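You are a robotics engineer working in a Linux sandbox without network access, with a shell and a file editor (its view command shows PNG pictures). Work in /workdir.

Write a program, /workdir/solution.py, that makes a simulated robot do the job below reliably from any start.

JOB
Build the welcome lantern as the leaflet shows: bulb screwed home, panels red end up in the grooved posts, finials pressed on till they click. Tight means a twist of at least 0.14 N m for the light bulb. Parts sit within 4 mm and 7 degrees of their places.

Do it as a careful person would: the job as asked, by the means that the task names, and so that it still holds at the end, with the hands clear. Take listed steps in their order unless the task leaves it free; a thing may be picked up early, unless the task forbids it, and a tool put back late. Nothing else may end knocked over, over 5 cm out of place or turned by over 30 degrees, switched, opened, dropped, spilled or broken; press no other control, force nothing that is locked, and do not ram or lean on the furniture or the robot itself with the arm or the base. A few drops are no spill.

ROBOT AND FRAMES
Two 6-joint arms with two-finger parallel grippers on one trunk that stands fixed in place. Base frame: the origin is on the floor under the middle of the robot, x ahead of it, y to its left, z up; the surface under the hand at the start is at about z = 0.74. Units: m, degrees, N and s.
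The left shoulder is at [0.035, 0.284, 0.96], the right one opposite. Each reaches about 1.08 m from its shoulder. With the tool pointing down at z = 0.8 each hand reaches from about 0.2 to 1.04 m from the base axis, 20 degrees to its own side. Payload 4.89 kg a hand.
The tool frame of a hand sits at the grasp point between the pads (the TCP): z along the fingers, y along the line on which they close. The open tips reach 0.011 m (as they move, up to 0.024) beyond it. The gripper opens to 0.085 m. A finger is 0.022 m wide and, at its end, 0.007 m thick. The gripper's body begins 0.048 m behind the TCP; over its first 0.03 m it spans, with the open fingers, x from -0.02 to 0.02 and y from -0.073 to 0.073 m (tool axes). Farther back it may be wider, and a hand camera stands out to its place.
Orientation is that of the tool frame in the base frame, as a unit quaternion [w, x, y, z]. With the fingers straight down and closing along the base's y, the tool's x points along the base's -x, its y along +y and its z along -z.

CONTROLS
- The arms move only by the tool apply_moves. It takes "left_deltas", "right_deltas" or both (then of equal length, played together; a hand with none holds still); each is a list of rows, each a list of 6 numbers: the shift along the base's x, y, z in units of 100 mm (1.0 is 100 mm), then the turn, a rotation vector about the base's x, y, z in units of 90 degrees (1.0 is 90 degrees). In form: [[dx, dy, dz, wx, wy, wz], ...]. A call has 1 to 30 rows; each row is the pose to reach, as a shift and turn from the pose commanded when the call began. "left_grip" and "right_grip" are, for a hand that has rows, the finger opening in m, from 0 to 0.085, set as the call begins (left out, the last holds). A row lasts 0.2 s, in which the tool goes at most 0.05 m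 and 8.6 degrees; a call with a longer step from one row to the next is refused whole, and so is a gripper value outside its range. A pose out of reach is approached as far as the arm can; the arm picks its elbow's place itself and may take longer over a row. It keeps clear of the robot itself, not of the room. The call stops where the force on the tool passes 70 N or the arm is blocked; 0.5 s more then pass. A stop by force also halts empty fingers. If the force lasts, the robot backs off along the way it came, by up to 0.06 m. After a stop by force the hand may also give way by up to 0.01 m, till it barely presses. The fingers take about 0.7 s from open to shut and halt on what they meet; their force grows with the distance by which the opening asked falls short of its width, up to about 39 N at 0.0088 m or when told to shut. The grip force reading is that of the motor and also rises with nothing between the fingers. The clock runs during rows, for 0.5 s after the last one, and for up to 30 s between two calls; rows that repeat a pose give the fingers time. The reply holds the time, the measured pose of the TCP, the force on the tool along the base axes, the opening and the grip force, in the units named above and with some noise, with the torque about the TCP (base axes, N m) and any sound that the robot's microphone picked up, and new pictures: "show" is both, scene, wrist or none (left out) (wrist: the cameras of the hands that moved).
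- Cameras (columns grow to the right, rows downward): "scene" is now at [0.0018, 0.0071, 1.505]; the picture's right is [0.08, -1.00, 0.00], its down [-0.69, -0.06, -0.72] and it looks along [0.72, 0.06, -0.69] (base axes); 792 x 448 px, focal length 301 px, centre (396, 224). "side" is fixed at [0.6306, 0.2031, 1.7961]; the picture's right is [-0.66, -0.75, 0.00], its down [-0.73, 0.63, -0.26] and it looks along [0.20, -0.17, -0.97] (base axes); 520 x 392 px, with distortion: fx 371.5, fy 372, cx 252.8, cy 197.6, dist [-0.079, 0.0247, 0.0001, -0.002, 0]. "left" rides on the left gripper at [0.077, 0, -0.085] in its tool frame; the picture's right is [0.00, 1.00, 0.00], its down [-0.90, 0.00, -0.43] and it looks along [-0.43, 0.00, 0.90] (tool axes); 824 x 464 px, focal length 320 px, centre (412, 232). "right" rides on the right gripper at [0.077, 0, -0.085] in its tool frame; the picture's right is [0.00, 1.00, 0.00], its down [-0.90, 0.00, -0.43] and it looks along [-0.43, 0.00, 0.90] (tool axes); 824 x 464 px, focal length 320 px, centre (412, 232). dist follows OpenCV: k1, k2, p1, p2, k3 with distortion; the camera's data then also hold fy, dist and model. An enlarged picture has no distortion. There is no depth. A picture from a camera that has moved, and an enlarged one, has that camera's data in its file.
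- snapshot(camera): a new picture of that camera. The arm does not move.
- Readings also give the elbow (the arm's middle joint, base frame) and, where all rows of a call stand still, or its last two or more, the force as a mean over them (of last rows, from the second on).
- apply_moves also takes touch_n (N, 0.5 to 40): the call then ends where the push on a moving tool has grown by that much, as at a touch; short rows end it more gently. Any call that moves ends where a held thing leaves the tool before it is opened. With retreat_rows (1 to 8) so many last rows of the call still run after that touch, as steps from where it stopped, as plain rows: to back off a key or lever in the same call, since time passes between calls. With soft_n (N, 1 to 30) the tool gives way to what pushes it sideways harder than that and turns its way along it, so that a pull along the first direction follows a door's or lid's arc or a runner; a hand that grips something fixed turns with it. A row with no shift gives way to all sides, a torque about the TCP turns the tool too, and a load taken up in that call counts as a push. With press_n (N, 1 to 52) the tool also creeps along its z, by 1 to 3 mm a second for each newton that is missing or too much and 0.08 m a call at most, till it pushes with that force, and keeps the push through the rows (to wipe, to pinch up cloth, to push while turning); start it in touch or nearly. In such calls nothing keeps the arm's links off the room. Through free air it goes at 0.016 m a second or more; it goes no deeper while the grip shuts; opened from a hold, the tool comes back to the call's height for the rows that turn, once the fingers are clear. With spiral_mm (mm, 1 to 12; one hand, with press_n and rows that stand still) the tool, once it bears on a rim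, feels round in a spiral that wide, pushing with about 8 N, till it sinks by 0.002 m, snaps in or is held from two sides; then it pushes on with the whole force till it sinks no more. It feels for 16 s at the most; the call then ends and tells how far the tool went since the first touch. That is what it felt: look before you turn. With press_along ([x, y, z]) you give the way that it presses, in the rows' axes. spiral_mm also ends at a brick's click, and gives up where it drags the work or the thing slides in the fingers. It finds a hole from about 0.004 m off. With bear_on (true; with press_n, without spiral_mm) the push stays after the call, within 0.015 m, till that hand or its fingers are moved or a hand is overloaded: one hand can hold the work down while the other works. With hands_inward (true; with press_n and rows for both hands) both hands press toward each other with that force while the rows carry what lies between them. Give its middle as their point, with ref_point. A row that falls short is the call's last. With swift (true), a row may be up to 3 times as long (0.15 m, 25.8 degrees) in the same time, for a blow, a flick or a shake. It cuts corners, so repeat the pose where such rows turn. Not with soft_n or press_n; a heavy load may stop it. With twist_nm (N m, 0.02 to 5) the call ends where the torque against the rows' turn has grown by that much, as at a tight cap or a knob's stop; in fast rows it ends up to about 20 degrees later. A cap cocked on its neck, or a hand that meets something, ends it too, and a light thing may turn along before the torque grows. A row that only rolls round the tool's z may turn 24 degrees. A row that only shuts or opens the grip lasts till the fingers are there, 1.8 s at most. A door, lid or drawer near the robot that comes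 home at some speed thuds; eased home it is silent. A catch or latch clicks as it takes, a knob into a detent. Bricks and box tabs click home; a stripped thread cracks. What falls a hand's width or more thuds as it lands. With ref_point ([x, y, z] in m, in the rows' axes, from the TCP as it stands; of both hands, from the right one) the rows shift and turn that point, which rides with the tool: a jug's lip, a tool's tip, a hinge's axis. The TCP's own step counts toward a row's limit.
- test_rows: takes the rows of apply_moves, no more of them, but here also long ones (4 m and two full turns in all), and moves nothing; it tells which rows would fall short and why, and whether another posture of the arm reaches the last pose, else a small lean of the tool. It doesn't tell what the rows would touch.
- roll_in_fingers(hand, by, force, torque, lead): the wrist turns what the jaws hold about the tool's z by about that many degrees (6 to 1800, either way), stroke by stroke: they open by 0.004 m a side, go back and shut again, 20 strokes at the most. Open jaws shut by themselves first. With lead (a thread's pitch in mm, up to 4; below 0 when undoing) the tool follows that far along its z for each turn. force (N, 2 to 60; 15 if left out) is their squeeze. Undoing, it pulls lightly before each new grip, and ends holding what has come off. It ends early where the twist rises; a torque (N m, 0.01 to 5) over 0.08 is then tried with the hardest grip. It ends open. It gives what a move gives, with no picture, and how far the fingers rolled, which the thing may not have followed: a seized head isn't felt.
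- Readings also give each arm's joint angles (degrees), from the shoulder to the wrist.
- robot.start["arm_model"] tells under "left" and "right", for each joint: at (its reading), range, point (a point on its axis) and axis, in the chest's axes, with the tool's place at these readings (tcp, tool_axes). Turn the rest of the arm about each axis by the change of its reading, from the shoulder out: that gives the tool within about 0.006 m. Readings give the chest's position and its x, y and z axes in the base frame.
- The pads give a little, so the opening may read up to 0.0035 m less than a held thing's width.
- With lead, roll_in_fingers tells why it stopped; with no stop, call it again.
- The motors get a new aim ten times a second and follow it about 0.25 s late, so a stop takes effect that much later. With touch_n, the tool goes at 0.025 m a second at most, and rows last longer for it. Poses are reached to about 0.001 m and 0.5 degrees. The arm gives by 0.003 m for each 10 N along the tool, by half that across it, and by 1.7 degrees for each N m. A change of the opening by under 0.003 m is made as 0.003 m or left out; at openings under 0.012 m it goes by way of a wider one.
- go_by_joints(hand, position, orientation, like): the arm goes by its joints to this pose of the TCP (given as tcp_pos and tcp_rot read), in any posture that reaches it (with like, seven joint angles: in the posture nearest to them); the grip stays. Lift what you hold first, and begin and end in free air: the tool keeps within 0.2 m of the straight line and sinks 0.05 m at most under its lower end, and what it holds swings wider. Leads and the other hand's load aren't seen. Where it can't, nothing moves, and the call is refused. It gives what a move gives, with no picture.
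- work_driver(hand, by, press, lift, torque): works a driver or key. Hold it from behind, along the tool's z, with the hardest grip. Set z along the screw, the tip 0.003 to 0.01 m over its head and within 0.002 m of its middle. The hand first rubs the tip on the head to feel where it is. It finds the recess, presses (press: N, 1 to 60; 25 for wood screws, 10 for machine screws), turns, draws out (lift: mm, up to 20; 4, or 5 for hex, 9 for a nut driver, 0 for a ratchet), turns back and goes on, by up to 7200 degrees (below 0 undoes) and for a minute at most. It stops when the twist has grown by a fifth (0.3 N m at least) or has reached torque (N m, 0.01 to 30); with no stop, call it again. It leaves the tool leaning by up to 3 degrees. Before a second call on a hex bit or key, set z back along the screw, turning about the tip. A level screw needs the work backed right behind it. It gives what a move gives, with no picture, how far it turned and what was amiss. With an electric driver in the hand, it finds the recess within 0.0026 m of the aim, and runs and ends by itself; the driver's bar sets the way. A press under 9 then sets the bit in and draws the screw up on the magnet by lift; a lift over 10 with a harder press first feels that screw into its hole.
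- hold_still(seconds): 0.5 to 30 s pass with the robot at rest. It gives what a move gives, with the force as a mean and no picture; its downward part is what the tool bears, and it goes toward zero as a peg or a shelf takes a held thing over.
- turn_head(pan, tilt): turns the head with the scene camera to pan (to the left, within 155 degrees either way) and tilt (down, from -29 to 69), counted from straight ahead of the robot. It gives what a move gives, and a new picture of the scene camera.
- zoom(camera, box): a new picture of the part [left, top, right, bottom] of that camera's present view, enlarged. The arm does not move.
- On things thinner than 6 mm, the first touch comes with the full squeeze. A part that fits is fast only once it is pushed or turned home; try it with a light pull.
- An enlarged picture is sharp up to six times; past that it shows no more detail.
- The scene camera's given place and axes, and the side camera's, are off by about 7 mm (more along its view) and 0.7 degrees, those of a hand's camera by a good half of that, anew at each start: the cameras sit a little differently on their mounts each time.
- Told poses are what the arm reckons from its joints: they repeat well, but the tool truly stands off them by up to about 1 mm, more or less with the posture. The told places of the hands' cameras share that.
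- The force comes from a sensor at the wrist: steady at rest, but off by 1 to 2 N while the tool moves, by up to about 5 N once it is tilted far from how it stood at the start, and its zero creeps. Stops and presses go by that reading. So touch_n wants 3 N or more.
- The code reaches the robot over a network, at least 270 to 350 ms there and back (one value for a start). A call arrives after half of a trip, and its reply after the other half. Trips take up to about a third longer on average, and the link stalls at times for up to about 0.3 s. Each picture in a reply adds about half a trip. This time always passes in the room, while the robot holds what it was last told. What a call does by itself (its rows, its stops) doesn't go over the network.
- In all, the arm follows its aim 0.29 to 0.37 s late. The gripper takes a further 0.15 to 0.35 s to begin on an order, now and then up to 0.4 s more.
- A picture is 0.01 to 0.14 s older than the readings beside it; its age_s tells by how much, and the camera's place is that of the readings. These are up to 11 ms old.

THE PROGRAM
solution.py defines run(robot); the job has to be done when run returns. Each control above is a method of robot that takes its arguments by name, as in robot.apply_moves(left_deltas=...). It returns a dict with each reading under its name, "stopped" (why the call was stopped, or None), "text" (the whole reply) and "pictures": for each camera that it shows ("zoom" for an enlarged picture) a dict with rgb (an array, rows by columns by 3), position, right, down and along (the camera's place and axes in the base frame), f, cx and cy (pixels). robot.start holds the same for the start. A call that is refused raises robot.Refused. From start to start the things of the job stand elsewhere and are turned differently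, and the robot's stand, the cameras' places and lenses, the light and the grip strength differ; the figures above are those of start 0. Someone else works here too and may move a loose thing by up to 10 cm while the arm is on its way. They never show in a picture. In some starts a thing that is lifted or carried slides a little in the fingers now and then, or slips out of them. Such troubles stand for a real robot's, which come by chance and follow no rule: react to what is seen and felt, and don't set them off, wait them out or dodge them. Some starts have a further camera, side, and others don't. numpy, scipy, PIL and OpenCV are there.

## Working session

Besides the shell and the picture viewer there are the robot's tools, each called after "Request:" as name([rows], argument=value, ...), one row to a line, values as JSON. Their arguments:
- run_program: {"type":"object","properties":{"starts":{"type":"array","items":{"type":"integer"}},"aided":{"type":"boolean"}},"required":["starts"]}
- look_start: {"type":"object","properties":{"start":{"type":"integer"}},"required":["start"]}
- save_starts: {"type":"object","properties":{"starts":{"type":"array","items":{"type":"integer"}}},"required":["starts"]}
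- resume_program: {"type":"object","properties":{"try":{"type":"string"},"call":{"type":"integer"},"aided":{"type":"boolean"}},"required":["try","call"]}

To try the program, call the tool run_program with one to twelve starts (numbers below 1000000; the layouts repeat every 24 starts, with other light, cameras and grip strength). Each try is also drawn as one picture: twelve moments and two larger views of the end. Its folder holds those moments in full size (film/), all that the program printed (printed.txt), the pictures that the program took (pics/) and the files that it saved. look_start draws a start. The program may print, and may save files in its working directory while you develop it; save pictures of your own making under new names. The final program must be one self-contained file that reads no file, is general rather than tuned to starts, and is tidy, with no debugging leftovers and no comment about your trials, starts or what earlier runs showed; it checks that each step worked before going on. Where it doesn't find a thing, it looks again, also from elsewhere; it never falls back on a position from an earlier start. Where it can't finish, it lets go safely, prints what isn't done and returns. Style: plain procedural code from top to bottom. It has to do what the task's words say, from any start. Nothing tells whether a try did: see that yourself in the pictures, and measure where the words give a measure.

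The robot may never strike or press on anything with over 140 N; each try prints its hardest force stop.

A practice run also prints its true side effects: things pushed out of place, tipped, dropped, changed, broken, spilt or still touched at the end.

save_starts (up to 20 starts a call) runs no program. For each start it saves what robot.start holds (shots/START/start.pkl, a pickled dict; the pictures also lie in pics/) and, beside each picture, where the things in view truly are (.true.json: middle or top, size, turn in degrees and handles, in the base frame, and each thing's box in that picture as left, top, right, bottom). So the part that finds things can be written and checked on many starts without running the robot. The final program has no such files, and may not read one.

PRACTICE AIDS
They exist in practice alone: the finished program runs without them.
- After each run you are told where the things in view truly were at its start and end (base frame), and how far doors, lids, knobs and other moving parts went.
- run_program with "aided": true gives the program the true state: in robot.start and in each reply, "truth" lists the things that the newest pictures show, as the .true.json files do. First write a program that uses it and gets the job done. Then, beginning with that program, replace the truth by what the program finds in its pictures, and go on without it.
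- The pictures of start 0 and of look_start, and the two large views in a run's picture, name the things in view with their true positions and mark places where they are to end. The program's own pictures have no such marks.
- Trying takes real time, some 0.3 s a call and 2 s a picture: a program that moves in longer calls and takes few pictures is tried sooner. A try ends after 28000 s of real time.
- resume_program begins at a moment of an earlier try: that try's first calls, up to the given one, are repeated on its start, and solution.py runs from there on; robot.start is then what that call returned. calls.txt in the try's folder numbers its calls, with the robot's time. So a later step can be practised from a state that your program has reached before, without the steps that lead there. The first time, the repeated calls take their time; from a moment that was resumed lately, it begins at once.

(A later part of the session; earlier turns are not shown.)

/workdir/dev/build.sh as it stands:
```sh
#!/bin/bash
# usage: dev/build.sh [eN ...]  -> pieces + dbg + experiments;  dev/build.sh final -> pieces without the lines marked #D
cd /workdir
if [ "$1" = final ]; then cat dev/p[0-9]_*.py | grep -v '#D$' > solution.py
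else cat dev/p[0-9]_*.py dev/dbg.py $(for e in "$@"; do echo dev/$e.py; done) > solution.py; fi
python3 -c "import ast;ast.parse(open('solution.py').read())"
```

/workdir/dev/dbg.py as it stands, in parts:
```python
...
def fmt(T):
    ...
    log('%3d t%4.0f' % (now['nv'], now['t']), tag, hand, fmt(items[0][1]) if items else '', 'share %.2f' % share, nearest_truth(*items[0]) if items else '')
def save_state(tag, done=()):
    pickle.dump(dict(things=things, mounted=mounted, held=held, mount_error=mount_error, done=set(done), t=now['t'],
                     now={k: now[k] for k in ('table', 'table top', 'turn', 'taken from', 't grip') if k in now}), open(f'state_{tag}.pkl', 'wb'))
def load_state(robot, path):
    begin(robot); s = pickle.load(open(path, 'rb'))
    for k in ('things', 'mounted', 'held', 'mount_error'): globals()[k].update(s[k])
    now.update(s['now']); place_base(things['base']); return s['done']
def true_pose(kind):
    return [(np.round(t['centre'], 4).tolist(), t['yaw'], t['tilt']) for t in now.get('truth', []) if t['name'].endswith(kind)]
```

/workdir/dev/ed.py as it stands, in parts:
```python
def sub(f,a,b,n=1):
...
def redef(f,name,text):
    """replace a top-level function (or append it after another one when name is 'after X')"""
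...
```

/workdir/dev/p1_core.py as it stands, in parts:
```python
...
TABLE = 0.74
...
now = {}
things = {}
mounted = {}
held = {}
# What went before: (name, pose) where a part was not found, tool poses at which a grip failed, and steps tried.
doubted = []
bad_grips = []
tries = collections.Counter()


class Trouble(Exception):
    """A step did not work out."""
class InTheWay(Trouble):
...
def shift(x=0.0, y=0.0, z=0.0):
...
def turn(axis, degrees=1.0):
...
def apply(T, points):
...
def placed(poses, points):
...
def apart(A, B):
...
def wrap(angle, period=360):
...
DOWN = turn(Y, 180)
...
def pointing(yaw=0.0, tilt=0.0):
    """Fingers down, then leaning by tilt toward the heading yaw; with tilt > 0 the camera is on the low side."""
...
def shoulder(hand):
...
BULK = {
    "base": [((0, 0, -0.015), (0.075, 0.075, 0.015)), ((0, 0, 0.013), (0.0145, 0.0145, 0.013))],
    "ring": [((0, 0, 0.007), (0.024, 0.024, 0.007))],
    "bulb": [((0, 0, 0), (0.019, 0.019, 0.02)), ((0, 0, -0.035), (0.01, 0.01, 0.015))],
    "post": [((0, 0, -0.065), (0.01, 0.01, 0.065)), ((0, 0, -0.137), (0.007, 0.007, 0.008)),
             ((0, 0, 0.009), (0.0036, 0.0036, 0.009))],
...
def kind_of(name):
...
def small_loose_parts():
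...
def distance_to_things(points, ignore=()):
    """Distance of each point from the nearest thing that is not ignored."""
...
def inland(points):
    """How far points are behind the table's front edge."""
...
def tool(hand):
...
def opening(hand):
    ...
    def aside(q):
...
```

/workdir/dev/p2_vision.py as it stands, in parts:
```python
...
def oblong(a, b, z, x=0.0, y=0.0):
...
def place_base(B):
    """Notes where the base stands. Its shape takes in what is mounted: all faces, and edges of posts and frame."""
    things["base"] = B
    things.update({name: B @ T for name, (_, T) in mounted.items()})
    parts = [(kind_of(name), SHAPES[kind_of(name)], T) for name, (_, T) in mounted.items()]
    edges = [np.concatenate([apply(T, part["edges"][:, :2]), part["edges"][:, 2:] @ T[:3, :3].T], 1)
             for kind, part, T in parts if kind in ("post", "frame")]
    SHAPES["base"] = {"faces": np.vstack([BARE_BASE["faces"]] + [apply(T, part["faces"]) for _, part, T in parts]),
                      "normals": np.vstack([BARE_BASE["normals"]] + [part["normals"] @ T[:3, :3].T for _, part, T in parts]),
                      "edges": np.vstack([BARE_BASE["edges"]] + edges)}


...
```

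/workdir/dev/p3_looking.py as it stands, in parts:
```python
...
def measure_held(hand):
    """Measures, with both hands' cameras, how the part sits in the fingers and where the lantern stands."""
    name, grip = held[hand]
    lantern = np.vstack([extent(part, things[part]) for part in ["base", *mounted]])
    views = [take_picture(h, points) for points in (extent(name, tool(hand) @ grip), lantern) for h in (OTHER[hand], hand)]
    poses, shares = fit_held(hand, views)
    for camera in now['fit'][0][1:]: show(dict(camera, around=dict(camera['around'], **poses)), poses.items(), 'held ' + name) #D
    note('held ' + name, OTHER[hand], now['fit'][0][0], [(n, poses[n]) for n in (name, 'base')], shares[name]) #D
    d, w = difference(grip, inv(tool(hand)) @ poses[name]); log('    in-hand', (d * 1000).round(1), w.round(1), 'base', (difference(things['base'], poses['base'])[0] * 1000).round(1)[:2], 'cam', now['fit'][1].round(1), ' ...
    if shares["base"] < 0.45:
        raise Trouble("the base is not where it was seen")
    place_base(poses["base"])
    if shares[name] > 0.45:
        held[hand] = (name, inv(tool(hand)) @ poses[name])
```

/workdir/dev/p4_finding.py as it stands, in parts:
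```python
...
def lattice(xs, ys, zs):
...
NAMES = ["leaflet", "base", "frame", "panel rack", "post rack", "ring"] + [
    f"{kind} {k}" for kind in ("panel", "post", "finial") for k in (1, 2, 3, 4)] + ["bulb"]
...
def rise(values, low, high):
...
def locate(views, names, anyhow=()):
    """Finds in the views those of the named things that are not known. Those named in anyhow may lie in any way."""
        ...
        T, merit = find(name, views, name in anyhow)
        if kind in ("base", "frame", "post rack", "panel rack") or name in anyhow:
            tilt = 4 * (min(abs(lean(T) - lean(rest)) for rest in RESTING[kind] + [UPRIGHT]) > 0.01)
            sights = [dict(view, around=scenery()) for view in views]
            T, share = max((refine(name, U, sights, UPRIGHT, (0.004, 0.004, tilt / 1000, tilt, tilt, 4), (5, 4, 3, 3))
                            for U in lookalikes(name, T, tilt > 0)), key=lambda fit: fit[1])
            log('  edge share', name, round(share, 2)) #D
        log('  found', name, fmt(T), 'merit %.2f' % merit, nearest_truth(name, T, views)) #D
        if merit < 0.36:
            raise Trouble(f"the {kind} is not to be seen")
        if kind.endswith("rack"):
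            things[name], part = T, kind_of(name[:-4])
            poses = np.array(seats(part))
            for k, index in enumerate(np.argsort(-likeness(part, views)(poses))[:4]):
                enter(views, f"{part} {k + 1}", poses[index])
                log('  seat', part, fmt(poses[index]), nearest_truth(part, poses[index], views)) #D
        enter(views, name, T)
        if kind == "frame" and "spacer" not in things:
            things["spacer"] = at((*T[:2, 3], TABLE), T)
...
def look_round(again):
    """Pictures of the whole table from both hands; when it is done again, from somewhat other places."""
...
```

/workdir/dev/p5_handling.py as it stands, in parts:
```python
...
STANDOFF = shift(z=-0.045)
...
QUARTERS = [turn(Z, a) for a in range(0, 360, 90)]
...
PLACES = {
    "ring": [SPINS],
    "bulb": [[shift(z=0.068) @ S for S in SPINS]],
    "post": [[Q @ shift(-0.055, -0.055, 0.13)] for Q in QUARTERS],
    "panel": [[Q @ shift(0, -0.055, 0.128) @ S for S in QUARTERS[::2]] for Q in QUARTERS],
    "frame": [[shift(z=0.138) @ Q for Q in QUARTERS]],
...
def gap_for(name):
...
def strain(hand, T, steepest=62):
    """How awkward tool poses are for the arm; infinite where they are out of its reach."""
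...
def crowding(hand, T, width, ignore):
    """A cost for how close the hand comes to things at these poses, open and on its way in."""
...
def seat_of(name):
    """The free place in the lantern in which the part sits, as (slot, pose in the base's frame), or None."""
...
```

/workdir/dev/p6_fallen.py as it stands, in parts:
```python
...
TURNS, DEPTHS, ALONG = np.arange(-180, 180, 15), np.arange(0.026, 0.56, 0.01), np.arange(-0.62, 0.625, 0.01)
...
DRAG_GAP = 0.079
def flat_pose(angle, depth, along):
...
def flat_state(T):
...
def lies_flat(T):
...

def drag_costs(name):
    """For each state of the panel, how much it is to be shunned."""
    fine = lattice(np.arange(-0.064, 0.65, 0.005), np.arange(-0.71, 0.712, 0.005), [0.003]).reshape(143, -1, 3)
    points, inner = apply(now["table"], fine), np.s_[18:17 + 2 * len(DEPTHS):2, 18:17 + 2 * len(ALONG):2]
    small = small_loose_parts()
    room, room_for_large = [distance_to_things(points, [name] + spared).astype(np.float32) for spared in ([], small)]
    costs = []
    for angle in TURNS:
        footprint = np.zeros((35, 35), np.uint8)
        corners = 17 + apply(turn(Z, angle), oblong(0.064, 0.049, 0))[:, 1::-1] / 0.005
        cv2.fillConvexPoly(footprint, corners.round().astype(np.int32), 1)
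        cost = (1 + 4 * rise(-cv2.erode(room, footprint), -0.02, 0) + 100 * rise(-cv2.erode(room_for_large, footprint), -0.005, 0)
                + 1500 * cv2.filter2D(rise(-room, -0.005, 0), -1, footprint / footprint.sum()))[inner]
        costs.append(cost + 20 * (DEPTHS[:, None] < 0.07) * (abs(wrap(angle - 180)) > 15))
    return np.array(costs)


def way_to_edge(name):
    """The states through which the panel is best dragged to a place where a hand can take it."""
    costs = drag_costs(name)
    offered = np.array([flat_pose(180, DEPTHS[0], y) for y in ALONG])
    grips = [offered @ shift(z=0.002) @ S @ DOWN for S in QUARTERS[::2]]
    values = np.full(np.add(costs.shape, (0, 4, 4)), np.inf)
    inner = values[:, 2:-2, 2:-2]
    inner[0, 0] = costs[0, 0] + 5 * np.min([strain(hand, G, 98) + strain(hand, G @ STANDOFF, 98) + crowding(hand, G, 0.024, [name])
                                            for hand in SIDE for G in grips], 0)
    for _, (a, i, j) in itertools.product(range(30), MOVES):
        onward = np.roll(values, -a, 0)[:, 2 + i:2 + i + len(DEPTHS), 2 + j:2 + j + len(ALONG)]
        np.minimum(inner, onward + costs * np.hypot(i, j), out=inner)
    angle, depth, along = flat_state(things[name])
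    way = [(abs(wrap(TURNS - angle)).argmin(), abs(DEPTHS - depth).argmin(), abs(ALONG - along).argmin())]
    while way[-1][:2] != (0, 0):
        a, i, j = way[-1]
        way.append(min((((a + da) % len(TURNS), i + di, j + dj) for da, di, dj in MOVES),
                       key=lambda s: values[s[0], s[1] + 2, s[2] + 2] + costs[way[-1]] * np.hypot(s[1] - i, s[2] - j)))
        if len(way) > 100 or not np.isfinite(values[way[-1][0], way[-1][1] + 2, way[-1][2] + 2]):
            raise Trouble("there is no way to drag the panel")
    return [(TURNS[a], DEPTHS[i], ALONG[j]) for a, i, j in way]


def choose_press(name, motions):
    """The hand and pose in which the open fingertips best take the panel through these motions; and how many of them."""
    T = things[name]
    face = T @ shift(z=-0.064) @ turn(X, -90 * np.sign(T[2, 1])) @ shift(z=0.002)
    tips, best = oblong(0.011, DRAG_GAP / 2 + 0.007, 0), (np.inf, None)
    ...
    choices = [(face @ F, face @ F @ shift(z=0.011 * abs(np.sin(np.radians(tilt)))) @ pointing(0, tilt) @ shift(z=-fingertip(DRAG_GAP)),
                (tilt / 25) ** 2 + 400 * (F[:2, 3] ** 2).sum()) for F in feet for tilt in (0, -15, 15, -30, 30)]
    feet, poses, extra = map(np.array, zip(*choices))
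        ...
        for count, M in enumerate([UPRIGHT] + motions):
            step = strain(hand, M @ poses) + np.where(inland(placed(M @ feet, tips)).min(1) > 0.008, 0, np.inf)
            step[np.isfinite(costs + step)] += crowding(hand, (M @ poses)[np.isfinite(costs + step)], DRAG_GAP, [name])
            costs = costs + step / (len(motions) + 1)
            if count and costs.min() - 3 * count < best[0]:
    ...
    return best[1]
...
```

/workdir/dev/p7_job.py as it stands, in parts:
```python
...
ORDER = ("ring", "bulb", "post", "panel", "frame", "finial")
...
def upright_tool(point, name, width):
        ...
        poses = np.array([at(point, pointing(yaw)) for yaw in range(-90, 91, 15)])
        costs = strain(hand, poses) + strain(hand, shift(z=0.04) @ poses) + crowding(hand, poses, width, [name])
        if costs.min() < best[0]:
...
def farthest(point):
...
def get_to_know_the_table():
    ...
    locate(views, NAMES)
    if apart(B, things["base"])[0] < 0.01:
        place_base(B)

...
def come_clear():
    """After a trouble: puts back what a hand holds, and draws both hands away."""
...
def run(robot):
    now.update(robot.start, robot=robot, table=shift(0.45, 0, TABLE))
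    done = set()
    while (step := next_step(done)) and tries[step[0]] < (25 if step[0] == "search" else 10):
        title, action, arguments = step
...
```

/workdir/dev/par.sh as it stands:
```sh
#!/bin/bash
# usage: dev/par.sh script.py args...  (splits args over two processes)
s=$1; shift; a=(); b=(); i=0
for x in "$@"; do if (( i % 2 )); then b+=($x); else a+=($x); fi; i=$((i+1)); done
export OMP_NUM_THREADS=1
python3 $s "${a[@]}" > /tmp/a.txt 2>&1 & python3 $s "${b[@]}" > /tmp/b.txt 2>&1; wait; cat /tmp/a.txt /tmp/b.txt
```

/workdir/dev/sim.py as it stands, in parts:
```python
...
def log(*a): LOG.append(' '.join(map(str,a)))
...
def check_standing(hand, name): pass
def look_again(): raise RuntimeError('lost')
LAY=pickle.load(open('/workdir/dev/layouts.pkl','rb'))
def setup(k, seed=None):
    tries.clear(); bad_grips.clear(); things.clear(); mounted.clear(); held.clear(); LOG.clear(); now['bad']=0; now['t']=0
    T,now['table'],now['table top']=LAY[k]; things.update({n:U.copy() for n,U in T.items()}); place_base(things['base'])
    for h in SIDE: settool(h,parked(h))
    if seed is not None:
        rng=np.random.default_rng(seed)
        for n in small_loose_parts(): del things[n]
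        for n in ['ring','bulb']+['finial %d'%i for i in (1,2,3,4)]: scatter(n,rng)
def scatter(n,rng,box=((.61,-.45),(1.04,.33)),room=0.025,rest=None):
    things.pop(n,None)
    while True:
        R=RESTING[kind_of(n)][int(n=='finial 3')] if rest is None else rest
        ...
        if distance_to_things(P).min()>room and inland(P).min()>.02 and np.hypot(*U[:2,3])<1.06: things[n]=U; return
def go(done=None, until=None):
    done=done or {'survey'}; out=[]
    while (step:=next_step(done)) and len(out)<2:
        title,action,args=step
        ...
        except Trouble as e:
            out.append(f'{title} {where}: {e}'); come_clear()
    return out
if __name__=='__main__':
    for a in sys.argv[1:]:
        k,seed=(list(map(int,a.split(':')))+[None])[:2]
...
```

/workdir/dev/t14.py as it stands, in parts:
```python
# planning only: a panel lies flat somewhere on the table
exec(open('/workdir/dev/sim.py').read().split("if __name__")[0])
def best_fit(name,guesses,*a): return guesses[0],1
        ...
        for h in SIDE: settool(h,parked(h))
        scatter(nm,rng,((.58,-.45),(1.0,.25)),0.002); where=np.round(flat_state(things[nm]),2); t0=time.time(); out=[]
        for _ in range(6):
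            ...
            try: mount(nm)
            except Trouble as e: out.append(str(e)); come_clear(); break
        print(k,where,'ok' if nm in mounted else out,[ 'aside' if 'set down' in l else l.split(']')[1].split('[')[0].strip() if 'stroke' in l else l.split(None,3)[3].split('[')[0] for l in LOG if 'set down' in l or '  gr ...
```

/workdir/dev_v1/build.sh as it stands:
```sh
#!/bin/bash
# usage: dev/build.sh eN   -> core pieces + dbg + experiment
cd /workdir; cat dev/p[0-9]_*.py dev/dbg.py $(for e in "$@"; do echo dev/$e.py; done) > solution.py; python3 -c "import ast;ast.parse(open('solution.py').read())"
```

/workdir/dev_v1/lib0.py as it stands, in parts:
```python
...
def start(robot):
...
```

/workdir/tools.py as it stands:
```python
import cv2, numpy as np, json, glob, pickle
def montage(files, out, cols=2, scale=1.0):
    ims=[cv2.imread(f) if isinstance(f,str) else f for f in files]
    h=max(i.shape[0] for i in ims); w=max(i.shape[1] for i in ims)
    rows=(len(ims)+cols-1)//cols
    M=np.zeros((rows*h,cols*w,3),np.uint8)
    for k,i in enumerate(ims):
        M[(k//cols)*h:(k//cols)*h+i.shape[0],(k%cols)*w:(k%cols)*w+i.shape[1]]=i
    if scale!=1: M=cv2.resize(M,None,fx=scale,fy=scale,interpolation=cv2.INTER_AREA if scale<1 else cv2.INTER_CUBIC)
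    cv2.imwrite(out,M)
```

```bash
cd /workdir; python3 - <<'E'
exec(open('/workdir/dev/ed.py').read())
redef('p5','after crowding','''
def awkwardness(hand, T, width, ignore, steepest=62):
    """Strain and crowding together."""
    costs = strain(hand, T, steepest)
    costs[np.isfinite(costs)] += crowding(hand, T[np.isfinite(costs)], width, ignore)
    return costs
''')
sub('p6','''    offered = np.array([flat_pose(180, DEPTHS[0], y) for y in ALONG])
    grips = [offered @ shift(z=0.002) @ S @ DOWN for S in QUARTERS[::2]]
''','''    offered = np.array([flat_pose(180, DEPTHS[0], y) for y in ALONG])
    grips = [offered @ shift(z=-0.012) @ S @ pointing(0, tilt) @ shift(z=-0.016) for S in QUARTERS[::2] for tilt in (0, -22, 22)]
''')
sub('p6','''    inner[0, 0] = costs[0, 0] + 5 * np.min([strain(hand, G, 98) + strain(hand, G @ STANDOFF, 98) + crowding(hand, G, 0.024, [name])
                                            for hand in SIDE for G in grips], 0)''','''    taking = np.min([awkwardness(hand, G, gap_for(name), [name], 98) + strain(hand, G @ STANDOFF, 98)
                     for hand in SIDE for G in grips], 0)
    inner[0, 0] = costs[0, 0] + 5 * np.maximum.reduce([np.roll(taking, k) for k in (-1, 0, 1)])''')
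sub('p6','''            step = strain(hand, M @ poses) + np.where(inland(placed(M @ feet, tips)).min(1) > 0.008, 0, np.inf)
            step[np.isfinite(costs + step)] += crowding(hand, (M @ poses)[np.isfinite(costs + step)], DRAG_GAP, [name])
            costs = costs + step / (len(motions) + 1)''','''            costs[inland(placed(M @ feet, tips)).min(1) < 0.008] = np.inf
            left = np.isfinite(costs)
            costs[left] += awkwardness(hand, M @ poses[left], DRAG_GAP, [name]) / 4''')
sub('p7','''strain(hand, poses) + strain(hand, shift(z=0.04) @ poses) + crowding(hand, poses, width, [name])''','''awkwardness(hand, poses, width, [name]) + strain(hand, shift(z=0.04) @ poses)''')
sub('dev/t14.py',"except Trouble as e: out.append(str(e));","except Trouble as e: out.append(str(e)); pickle.dump((things,mounted,now['table'],nm),open(f'/tmp/f{k}_{i}.pkl','wb'));")
sub('dev/t14.py',"where=np.round(flat_state(things[nm]),2)","where='%.0f %.2f %.2f'%flat_state(things[nm])")
E
cat >> dev/off.py <<'E'
def plan_picture(extra=(), out='/tmp/plan.png'):
    im=np.full((520,1000,3),255,np.uint8); px=lambda P:(np.c_[500-P[:,1]*800,520-(P[:,0]-.5)*800]).astype(np.int32)
    cv2.polylines(im,[px(apply(now['table'],[(0,-1,0),(0,1,0)]))],False,(0,0,0),1)
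    for n,T in list(things.items())+list(extra):
        for m,h in BULK[kind_of(n)]:
            P=apply(T,lattice(*[(a-b,a+b) for a,b in zip(m,h)])); cv2.polylines(im,[cv2.convexHull(px(P))],True,(200,0,0) if n in things and T is things[n] else (0,0,255),1)
    cv2.imwrite(out,im); return im
E
timeout 560 dev/par.sh dev/t14.py 0 1 2 3 4 5 | cut -c1-250
```

```text
0 1 0.39 0.12 ok ['5 of 76', '2 of 71', '4 of 69', '1 of 65', '5 of 64', '5 of 59', '5 of 54', '5 of 49', '5 of 44', '5 of 39', '5 of 34', '5 of 29', '5 of 24', '5 of 19', '5 of 14', '5 of 9', '4 of 4', 'left (0.539 -0.237 0.742) yaw -105 lean 90>165
0 112 0.31 -0.08 ['the fallen panel is out of reach'] ['5 of 62', '5 of 57', '2 of 52'] 4s
0 -87 0.40 -0.13 ok ['5 of 65', '5 of 60', '5 of 55', '5 of 50', '5 of 45', '5 of 40', '5 of 35', '5 of 30', '5 of 25', '5 of 20', '5 of 15', '5 of 10', '5 of 5', 'left (0.539 -0.237 0.742) yaw -105 lean 90>165 '] 13s
0 -98 0.39 -0.37 ok ['5 of 42', '5 of 37', '5 of 32', '5 of 27', '5 of 22', '5 of 17', '5 of 12', '5 of 7', '2 of 2', 'left (0.539 -0.237 0.742) yaw -105 lean 90>165 '] 10s
2 99 0.08 -0.41 ok ['5 of 7', '2 of 2', 'left (0.540 -0.363 0.742) yaw -120 lean 90>150 '] 3s
2 -81 0.21 0.17 ok ['5 of 12', '5 of 7', '2 of 2', 'right (0.541 0.177 0.742) yaw 105 lean 90>-165 '] 4s
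2 170 0.13 0.20 ok ['5 of 8', '3 of 3', 'right (0.541 0.197 0.742) yaw 105 lean 90>-165 '] 4s
2 -139 0.18 0.18 ok ['5 of 11', '5 of 6', '1 of 1', 'right (0.541 0.187 0.742) yaw 105 lean 90>-165 '] 5s
4 -8 0.42 -0.09 ok ['4 of 64', '5 of 60', '5 of 55', '5 of 50', '5 of 45', '5 of 40', '5 of 35', '5 of 30', '5 of 25', '5 of 20', '5 of 15', '5 of 10', '5 of 5', 'right (0.521 0.335 0.742) yaw 112 lean 90>-158 '] 12s
4 49 0.42 0.02 ok ['5 of 58', '5 of 53', '5 of 48', '5 of 43', '5 of 38', '5 of 33', '5 of 28', '5 of 23', '5 of 18', '5 of 13', '5 of 8', '3 of 3', 'right (0.521 0.335 0.742) yaw 112 lean 90>-158 '] 11s
4 81 0.43 -0.20 ['the fallen panel is out of reach'] ['5 of 74', '5 of 69', '4 of 64'] 3s
4 -13 0.10 -0.29 ok ['5 of 15', '5 of 10', '5 of 5', 'left (0.511 -0.316 0.742) yaw -106 lean 90>164 '] 4s
1 145 0.19 -0.36 ok ['5 of 12', '5 of 7', '2 of 2', 'left (0.543 -0.325 0.742) yaw -112 lean 90>158 '] 4s
1 -165 0.40 0.06 ok ['5 of 54', '5 of 49', '5 of 44', '5 of 39', '5 of 34', '5 of 29', '5 of 24', '5 of 19', '5 of 14', '5 of 9', '4 of 4', 'right (0.544 0.363 0.742) yaw 120 lean 90>-150 '] 10s
1 -11 0.11 -0.34 ok ['5 of 12', '5 of 7', '2 of 2', 'left (0.543 -0.317 0.742) yaw -105 lean 90>165 '] 4s
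1 -30 0.32 -0.02 ok ['3 of 55', '5 of 52', '5 of 47', '5 of 42', '5 of 37', '5 of 32', '5 of 27', '5 of 22', '5 of 17', '5 of 12', '5 of 7', '2 of 2', 'right (0.544 0.363 0.742) yaw 120 lean 90>-150 '] 13s
3 -96 0.21 -0.34 ok ['5 of 12', '5 of 7', '2 of 2', 'left (0.535 -0.297 0.742) yaw -105 lean 90>165 '] 4s
3 170 0.38 -0.04 ok ['2 of 61', '2 of 59', '3 of 57', '5 of 54', '5 of 49', '5 of 44', '5 of 39', '5 of 34', '5 of 29', '5 of 24', '5 of 19', '5 of 14', '5 of 9', '4 of 4', 'right (0.537 0.363 0.742) yaw 120 lean 90>-150 '] 12s
3 77 0.41 0.05 ok ['5 of 58', '5 of 53', '5 of 48', '5 of 43', '5 of 38', '5 of 33', '5 of 28', '5 of 23', '5 of 18', '5 of 13', '5 of 8', '3 of 3', 'right (0.537 0.363 0.742) yaw 120 lean 90>-150 '] 11s
3 -93 0.23 -0.31 ok ['5 of 12', '5 of 7', '2 of 2', 'left (0.535 -0.297 0.742) yaw -105 lean 90>165 '] 4s
5 138 0.12 -0.41 ok ['5 of 6', '1 of 1', 'left (0.544 -0.363 0.742) yaw -120 lean 90>150 '] 3s
5 18 0.17 -0.42 ok ['5 of 13', '5 of 8', '3 of 3', 'left (0.544 -0.363 0.742) yaw -120 lean 90>150 '] 4s
5 -160 0.28 -0.41 ok ['5 of 17', '5 of 12', '5 of 7', '2 of 2', 'left (0.544 -0.363 0.742) yaw -120 lean 90>150 '] 5s
5 23 0.11 0.17 ok ['5 of 16', '5 of 11', '5 of 6', '1 of 1', 'right (0.543 0.167 0.742) yaw 105 lean 90>-165 '] 6s
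```

```bash
cd /workdir; cat > dev/t15.py <<'E'
exec(open('/workdir/dev/off.py').read())
ims=[]
for f in sys.argv[1:]:
    t,m,now['table'],nm=pickle.load(open(f,'rb')); things.clear(); things.update(t); mounted.clear(); mounted.update(m)
    way=way_to_edge(nm); ims.append(plan_picture([('panel',flat_pose(*s)) for s in way[::3]]))
montage(ims,'/tmp/plan.png',1)
E
python3 dev/t15.py /tmp/f0_1.pkl /tmp/f4_2.pkl
```

```text
(no output)
```

View /tmp/plan.png

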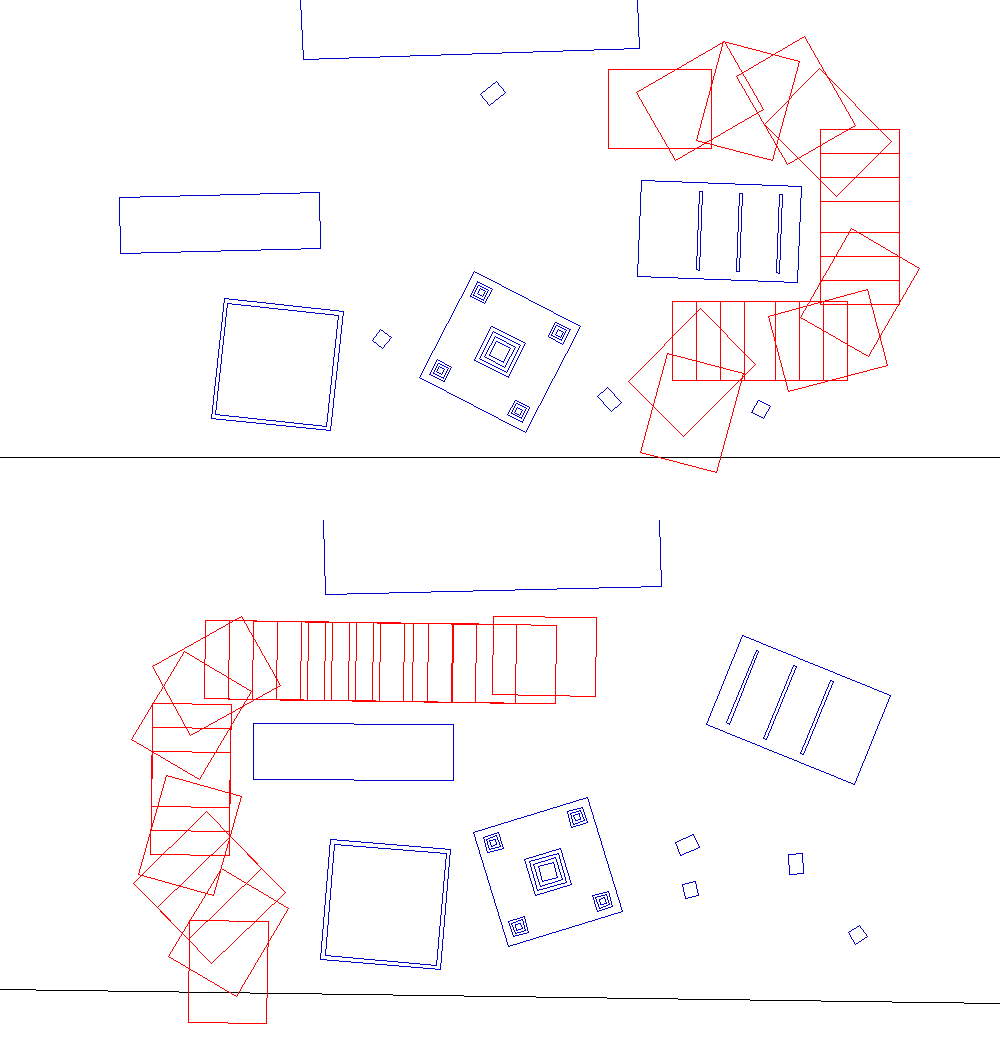

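```bash
cd /workdir; python3 - <<'E'
exec(open('/workdir/dev/ed.py').read())
redef('p6','drag_costs','''
def drag_costs(name):
    """For each state of the panel, how much it is to be shunned. Small parts count little: they can be laid aside."""
    fine = lattice(np.arange(-0.064, 0.65, 0.005), np.arange(-0.71, 0.712, 0.005), [0.003]).reshape(143, -1, 3)
    points, inner = apply(now["table"], fine), np.s_[18:17 + 2 * len(DEPTHS):2, 18:17 + 2 * len(ALONG):2]
    spared = small_loose_parts() if lies_flat(things[name]) else []
    any_room, room = [distance_to_things(points, [name] + others).astype(np.float32) for others in ([], spared)]
    far = 8 * rise(np.min([np.linalg.norm((points - shoulder(hand))[..., :2], axis=2) for hand in SIDE], 0), 0.9, 1.02)
    costs = []
    for angle in TURNS:
        footprint = np.zeros((35, 35), np.uint8)
        corners = 17 + apply(turn(Z, angle), oblong(0.064, 0.049, 0))[:, 1::-1] / 0.005
        cv2.fillConvexPoly(footprint, corners.round().astype(np.int32), 1)
        gap, any_gap = cv2.erode(room, footprint), cv2.erode(any_room, footprint)
        overlap = cv2.filter2D(rise(-room, -0.005, 0), -1, footprint / footprint.sum())
        cost = 1 + far + 2 * rise(-any_gap, -0.012, 0) + 2 * rise(-gap, -0.02, 0) + 60 * rise(-gap, -0.004, 0) + 1500 * overlap
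        costs.append(cost[inner] + 20 * (DEPTHS[:, None] < 0.07) * (abs(wrap(angle - 180)) > 15))
    return np.array(costs)
''')
sub('p6','for tilt in (0, -15, 15, -30, 30)]','for tilt in range(-45, 46, 15)]')
# search policy, base re-finding
sub('p4','''        if merit < 0.36:
            raise Trouble(f"the {kind} is not to be seen")
''','''        if merit < 0.36 and kind not in PLACES:
            raise Trouble(f"the {kind} is not to be seen")
        if merit < 0.36:
            continue
''')
redef('p7','look_again','''
def look_again():
    """Finds what is lost, and the small loose parts, which may have been pushed."""
    views = look_round(True)
    lost = [name for name in NAMES if name not in things and kind_of(name) in PLACES]
    for name in small_loose_parts():
        del things[name]
    if "base" not in things:
        parts = {name: things.pop(name) for name in mounted if name in things}
        locate(views, ["base"])
        place_base(min((things["base"] @ Q for Q in QUARTERS), key=lambda B: apart(B, now["base was"])[1]))
    locate(views, NAMES, lost)
''')
sub('p7','''        parts = {name: things.pop(name) for name in mounted if name in things}
''','''        for name in mounted:
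            things.pop(name, None)
''')
sub('p2','''    things["base"] = B
    things.update({name: B @ T''','''    things["base"] = now["base was"] = B
    things.update({name: B @ T''')
sub('p3','''    if shares["base"] < 0.45:
        raise''','''    if shares["base"] < 0.45:
        now["base in doubt"] = True
        raise''')
redef('p7','next_step','''
def next_step(done, last):
    """The next thing to do, as (title, function, arguments); None when all is done."""
    if "survey" not in done:
        return "survey", get_to_know_the_table, ()
    search = "search", look_again, ()
    if "base" not in things or last != "search" and any(name not in things for name in NAMES):
        return search
    if "base" not in done and not mounted and farthest(things["base"][:3, 3]) > 0.79 and tries["base"] < 5:
        return "base", bring_base_near, ()
    for kind in ORDER:
        now["turn"] = kind
        names = [name for name in NAMES if kind_of(name) == kind]
        for name in names:
            if name in mounted and f"{name} fast" not in done and kind in ("bulb", "finial"):
                return (f"{name} fast", tighten_bulb, ()) if kind == "bulb" else (f"{name} fast", press_finial, (name,))
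        loose = [name for name in names if name in things and name not in mounted]
        if loose:
            name = min(loose, key=lambda name: (not seat_of(name), tries[name] // 4))
            return name, mount, (name,)
        if any(name not in things for name in names):
            return search
    return None
''')
sub('p7','''    done = set()
    while (step := next_step(done)) and tries[step[0]] < (25 if step[0] == "search" else 10):''','''    done, title = set(), None
    while (step := next_step(done, title)) and tries[step[0]] < (30 if step[0] == "search" else 12):''')
sub('p7','''            come_clear()
    come_clear()''','''            come_clear()
            if now.pop("base in doubt", False):
                del things["base"]
    come_clear()''')
sub('dev/sim.py','next_step(done)','next_step(done,None)')
sub('p7','''    if apart(B, things["base"])[0] < 0.01:
        place_base(B)''','''    place_base(B if apart(B, things["base"])[0] < 0.01 else things["base"])''')
E
grep -n 'things\["base"\]' dev/p4_finding.py; timeout 560 dev/par.sh dev/t14.py 0 4 | cut -c1-200
```

```text
160:    poses = [things["base"] @ T for _, T in free_places(kind)] if kind in PLACES and now.get("turn") == kind else []
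0 1 0.39 0.12 ok ['right (0.638 -0.326 0.773) yaw 0 lean 0>180 ', 'aside', '5 of 71', '5 of 66', '5 of 61', '5 of 56', '5 of 51', '5 of 46', '5 of 41', '5 of 36', '5 of 31', '5 of 26', '5 of 21', '5 o
0 112 0.31 -0.08 ok ['right (0.638 -0.326 0.773) yaw 0 lean 0>180 ', 'aside', '5 of 50', '5 of 45', '5 of 40', '5 of 35', '5 of 30', '5 of 25', '5 of 20', '5 of 15', '5 of 10', '5 of 5', 'left (0.540 
0 -87 0.40 -0.13 ok ['right (0.638 -0.326 0.773) yaw 0 lean 0>180 ', 'aside', '5 of 57', '5 of 52', '5 of 47', '5 of 42', '5 of 37', '5 of 32', '5 of 27', '5 of 22', '5 of 17', '5 of 12', '5 of 7', '2
0 -98 0.39 -0.37 ok ['right (0.638 -0.326 0.773) yaw 0 lean 0>180 ', 'aside', '5 of 33', '5 of 28', '5 of 23', '5 of 18', '5 of 13', '5 of 8', '3 of 3', 'left (0.540 -0.325 0.742) yaw -113 lean 90>157
4 -8 0.42 -0.09 ok ['right (0.718 -0.370 0.769) yaw 4 lean 8>4 ', 'aside', '5 of 28', '5 of 23', '5 of 18', '5 of 13', '5 of 8', '3 of 3', 'left (0.511 -0.334 0.742) yaw -113 lean 90>157 '] 8s
4 49 0.42 0.02 ok ['right (0.718 -0.370 0.769) yaw 4 lean 8>4 ', 'aside', '5 of 37', '5 of 32', '5 of 27', '5 of 22', '5 of 17', '5 of 12', '5 of 7', '2 of 2', 'left (0.511 -0.334 0.742) yaw -113 lean
4 81 0.43 -0.20 ok ['right (0.688 -0.238 0.773) yaw 0 lean 0>180 ', 'aside', 'right (0.743 -0.232 0.769) yaw -66 lean 8>-66 ', 'aside', '5 of 34', '5 of 29', '5 of 24', '5 of 19', '5 of 14', '5 of 9',
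4 -13 0.10 -0.29 ok ['5 of 13', '5 of 8', '3 of 3', 'left (0.511 -0.326 0.742) yaw -106 lean 90>164 '] 4s
```

```bash
cd /workdir; python3 - <<'E'
exec(open('/workdir/dev/ed.py').read())
sub('p1','tries = collections.Counter()','tries = collections.Counter()\ndone = set()')
sub('p1','''# What went before: (name, pose) where a part was not found, tool poses at which a grip failed, and steps tried.''','''# What went before: (name, pose) where a part was not found, tool poses at which a grip failed, steps tried and done.''')
sub('p7','def next_step(done, last):','def next_step(last):')
sub('p7','''    done, title = set(), None
    while (step := next_step(done, title))''','''    title = None
    while (step := next_step(title))''')
sub('p7','''    now.update(robot.start, robot=robot, table=shift(0.45, 0, TABLE))
''','''    now.update(robot.start, robot=robot, table=shift(0.45, 0, TABLE))
    if RESUME: load_state(robot, RESUME) #D
''')
sub('dev/sim.py','''def go(done=None, until=None):
    done=done or {'survey'}; out=[]
    while (step:=next_step(done,None))''','''def go(until=None):
    done.clear(); done.add('survey'); out=[]
    while (step:=next_step(None))''')
sub('dev/dbg.py','def save_state(tag, done=()):','RESUME = None\ndef save_state(tag):')
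sub('dev/dbg.py',"done=set(done), t=now['t'],","done=done, t=now['t'],")
sub('dev/dbg.py',"'taken from', 't grip')","'taken from', 't grip', 'base was')")
sub('dev/dbg.py',"now.update(s['now']); place_base(things['base']); return s['done']","now.update(s['now']); done.update(s['done']); place_base(things['base'])")
sub('dev/dbg.py',"def true_pose(kind):",'''_call, _come_clear = call, come_clear
def call(control, **a):
    reply = _call(control, **a); now['ncall'] = now.get('ncall', 0) + 1; return reply
def come_clear():
    _come_clear(); call('hold_still', seconds=0.5); save_state(now['ncall']); log('STATE', now['ncall'], now['t'])
def true_pose(kind):''')
E
cat > dev/e15.py <<'E'
# practice: the fingers are opened on purpose somewhere in a carry
DROP = {'panel': 0.6, 'post': 0.35, 'frame': 0.5, 'bulb': 0.3, 'ring': 0.3, 'finial': 0.1}
_play, _pick_up = play, pick_up
def pick_up(hand, name, grip):
    rng = now.setdefault('rng', np.random.default_rng(int(now['robot'].start['left_tcp_pos'][0] * 1e4) + int(now['robot'].start['right_tcp_pos'][1] * -1e4)))
    first = name not in now.setdefault('had', set()); now['had'].add(name)
    now['doom'] = int(rng.integers(3, 34)) if first and rng.random() < DROP.get(kind_of(name), 0) else None
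    _pick_up(hand, name, grip)
def play(hand, poses, grip=None, **options):
    k = now.get('doom')
    if hand not in held or k is None or 'touch_n' in options or len(poses) < 4:
        if 'touch_n' in options and hand in held: now['doom'] = None
        return _play(hand, poses, grip, **options)
    if k >= len(poses) - 1:
        now['doom'] = max(k - len(poses), 1); return _play(hand, poses, grip, **options)
    _play(hand, poses[:k], grip); now['doom'] = None
    name, g = held.pop(hand); log('DROPPED', name, 'at', fmt(tool(hand) @ g))
    _play(hand, poses[k:k + 4], opening(hand) + 0.012)
    raise Trouble(f'the {kind_of(name)} was dropped for practice')
E
dev/build.sh e15; timeout 500 dev/par.sh dev/sim.py 0 1 2 3
```

```text
0 ok aside ['base', 'bulb', 'finial 2'] unreach 0 17s
2 ok aside ['finial 4', 'base', 'finial 1'] unreach 0 19s
1 ok aside ['ring', 'bulb', 'base', 'finial 4'] unreach 0 20s
3 ok aside ['ring', 'base', 'bulb', 'finial 4'] unreach 0 21s
```

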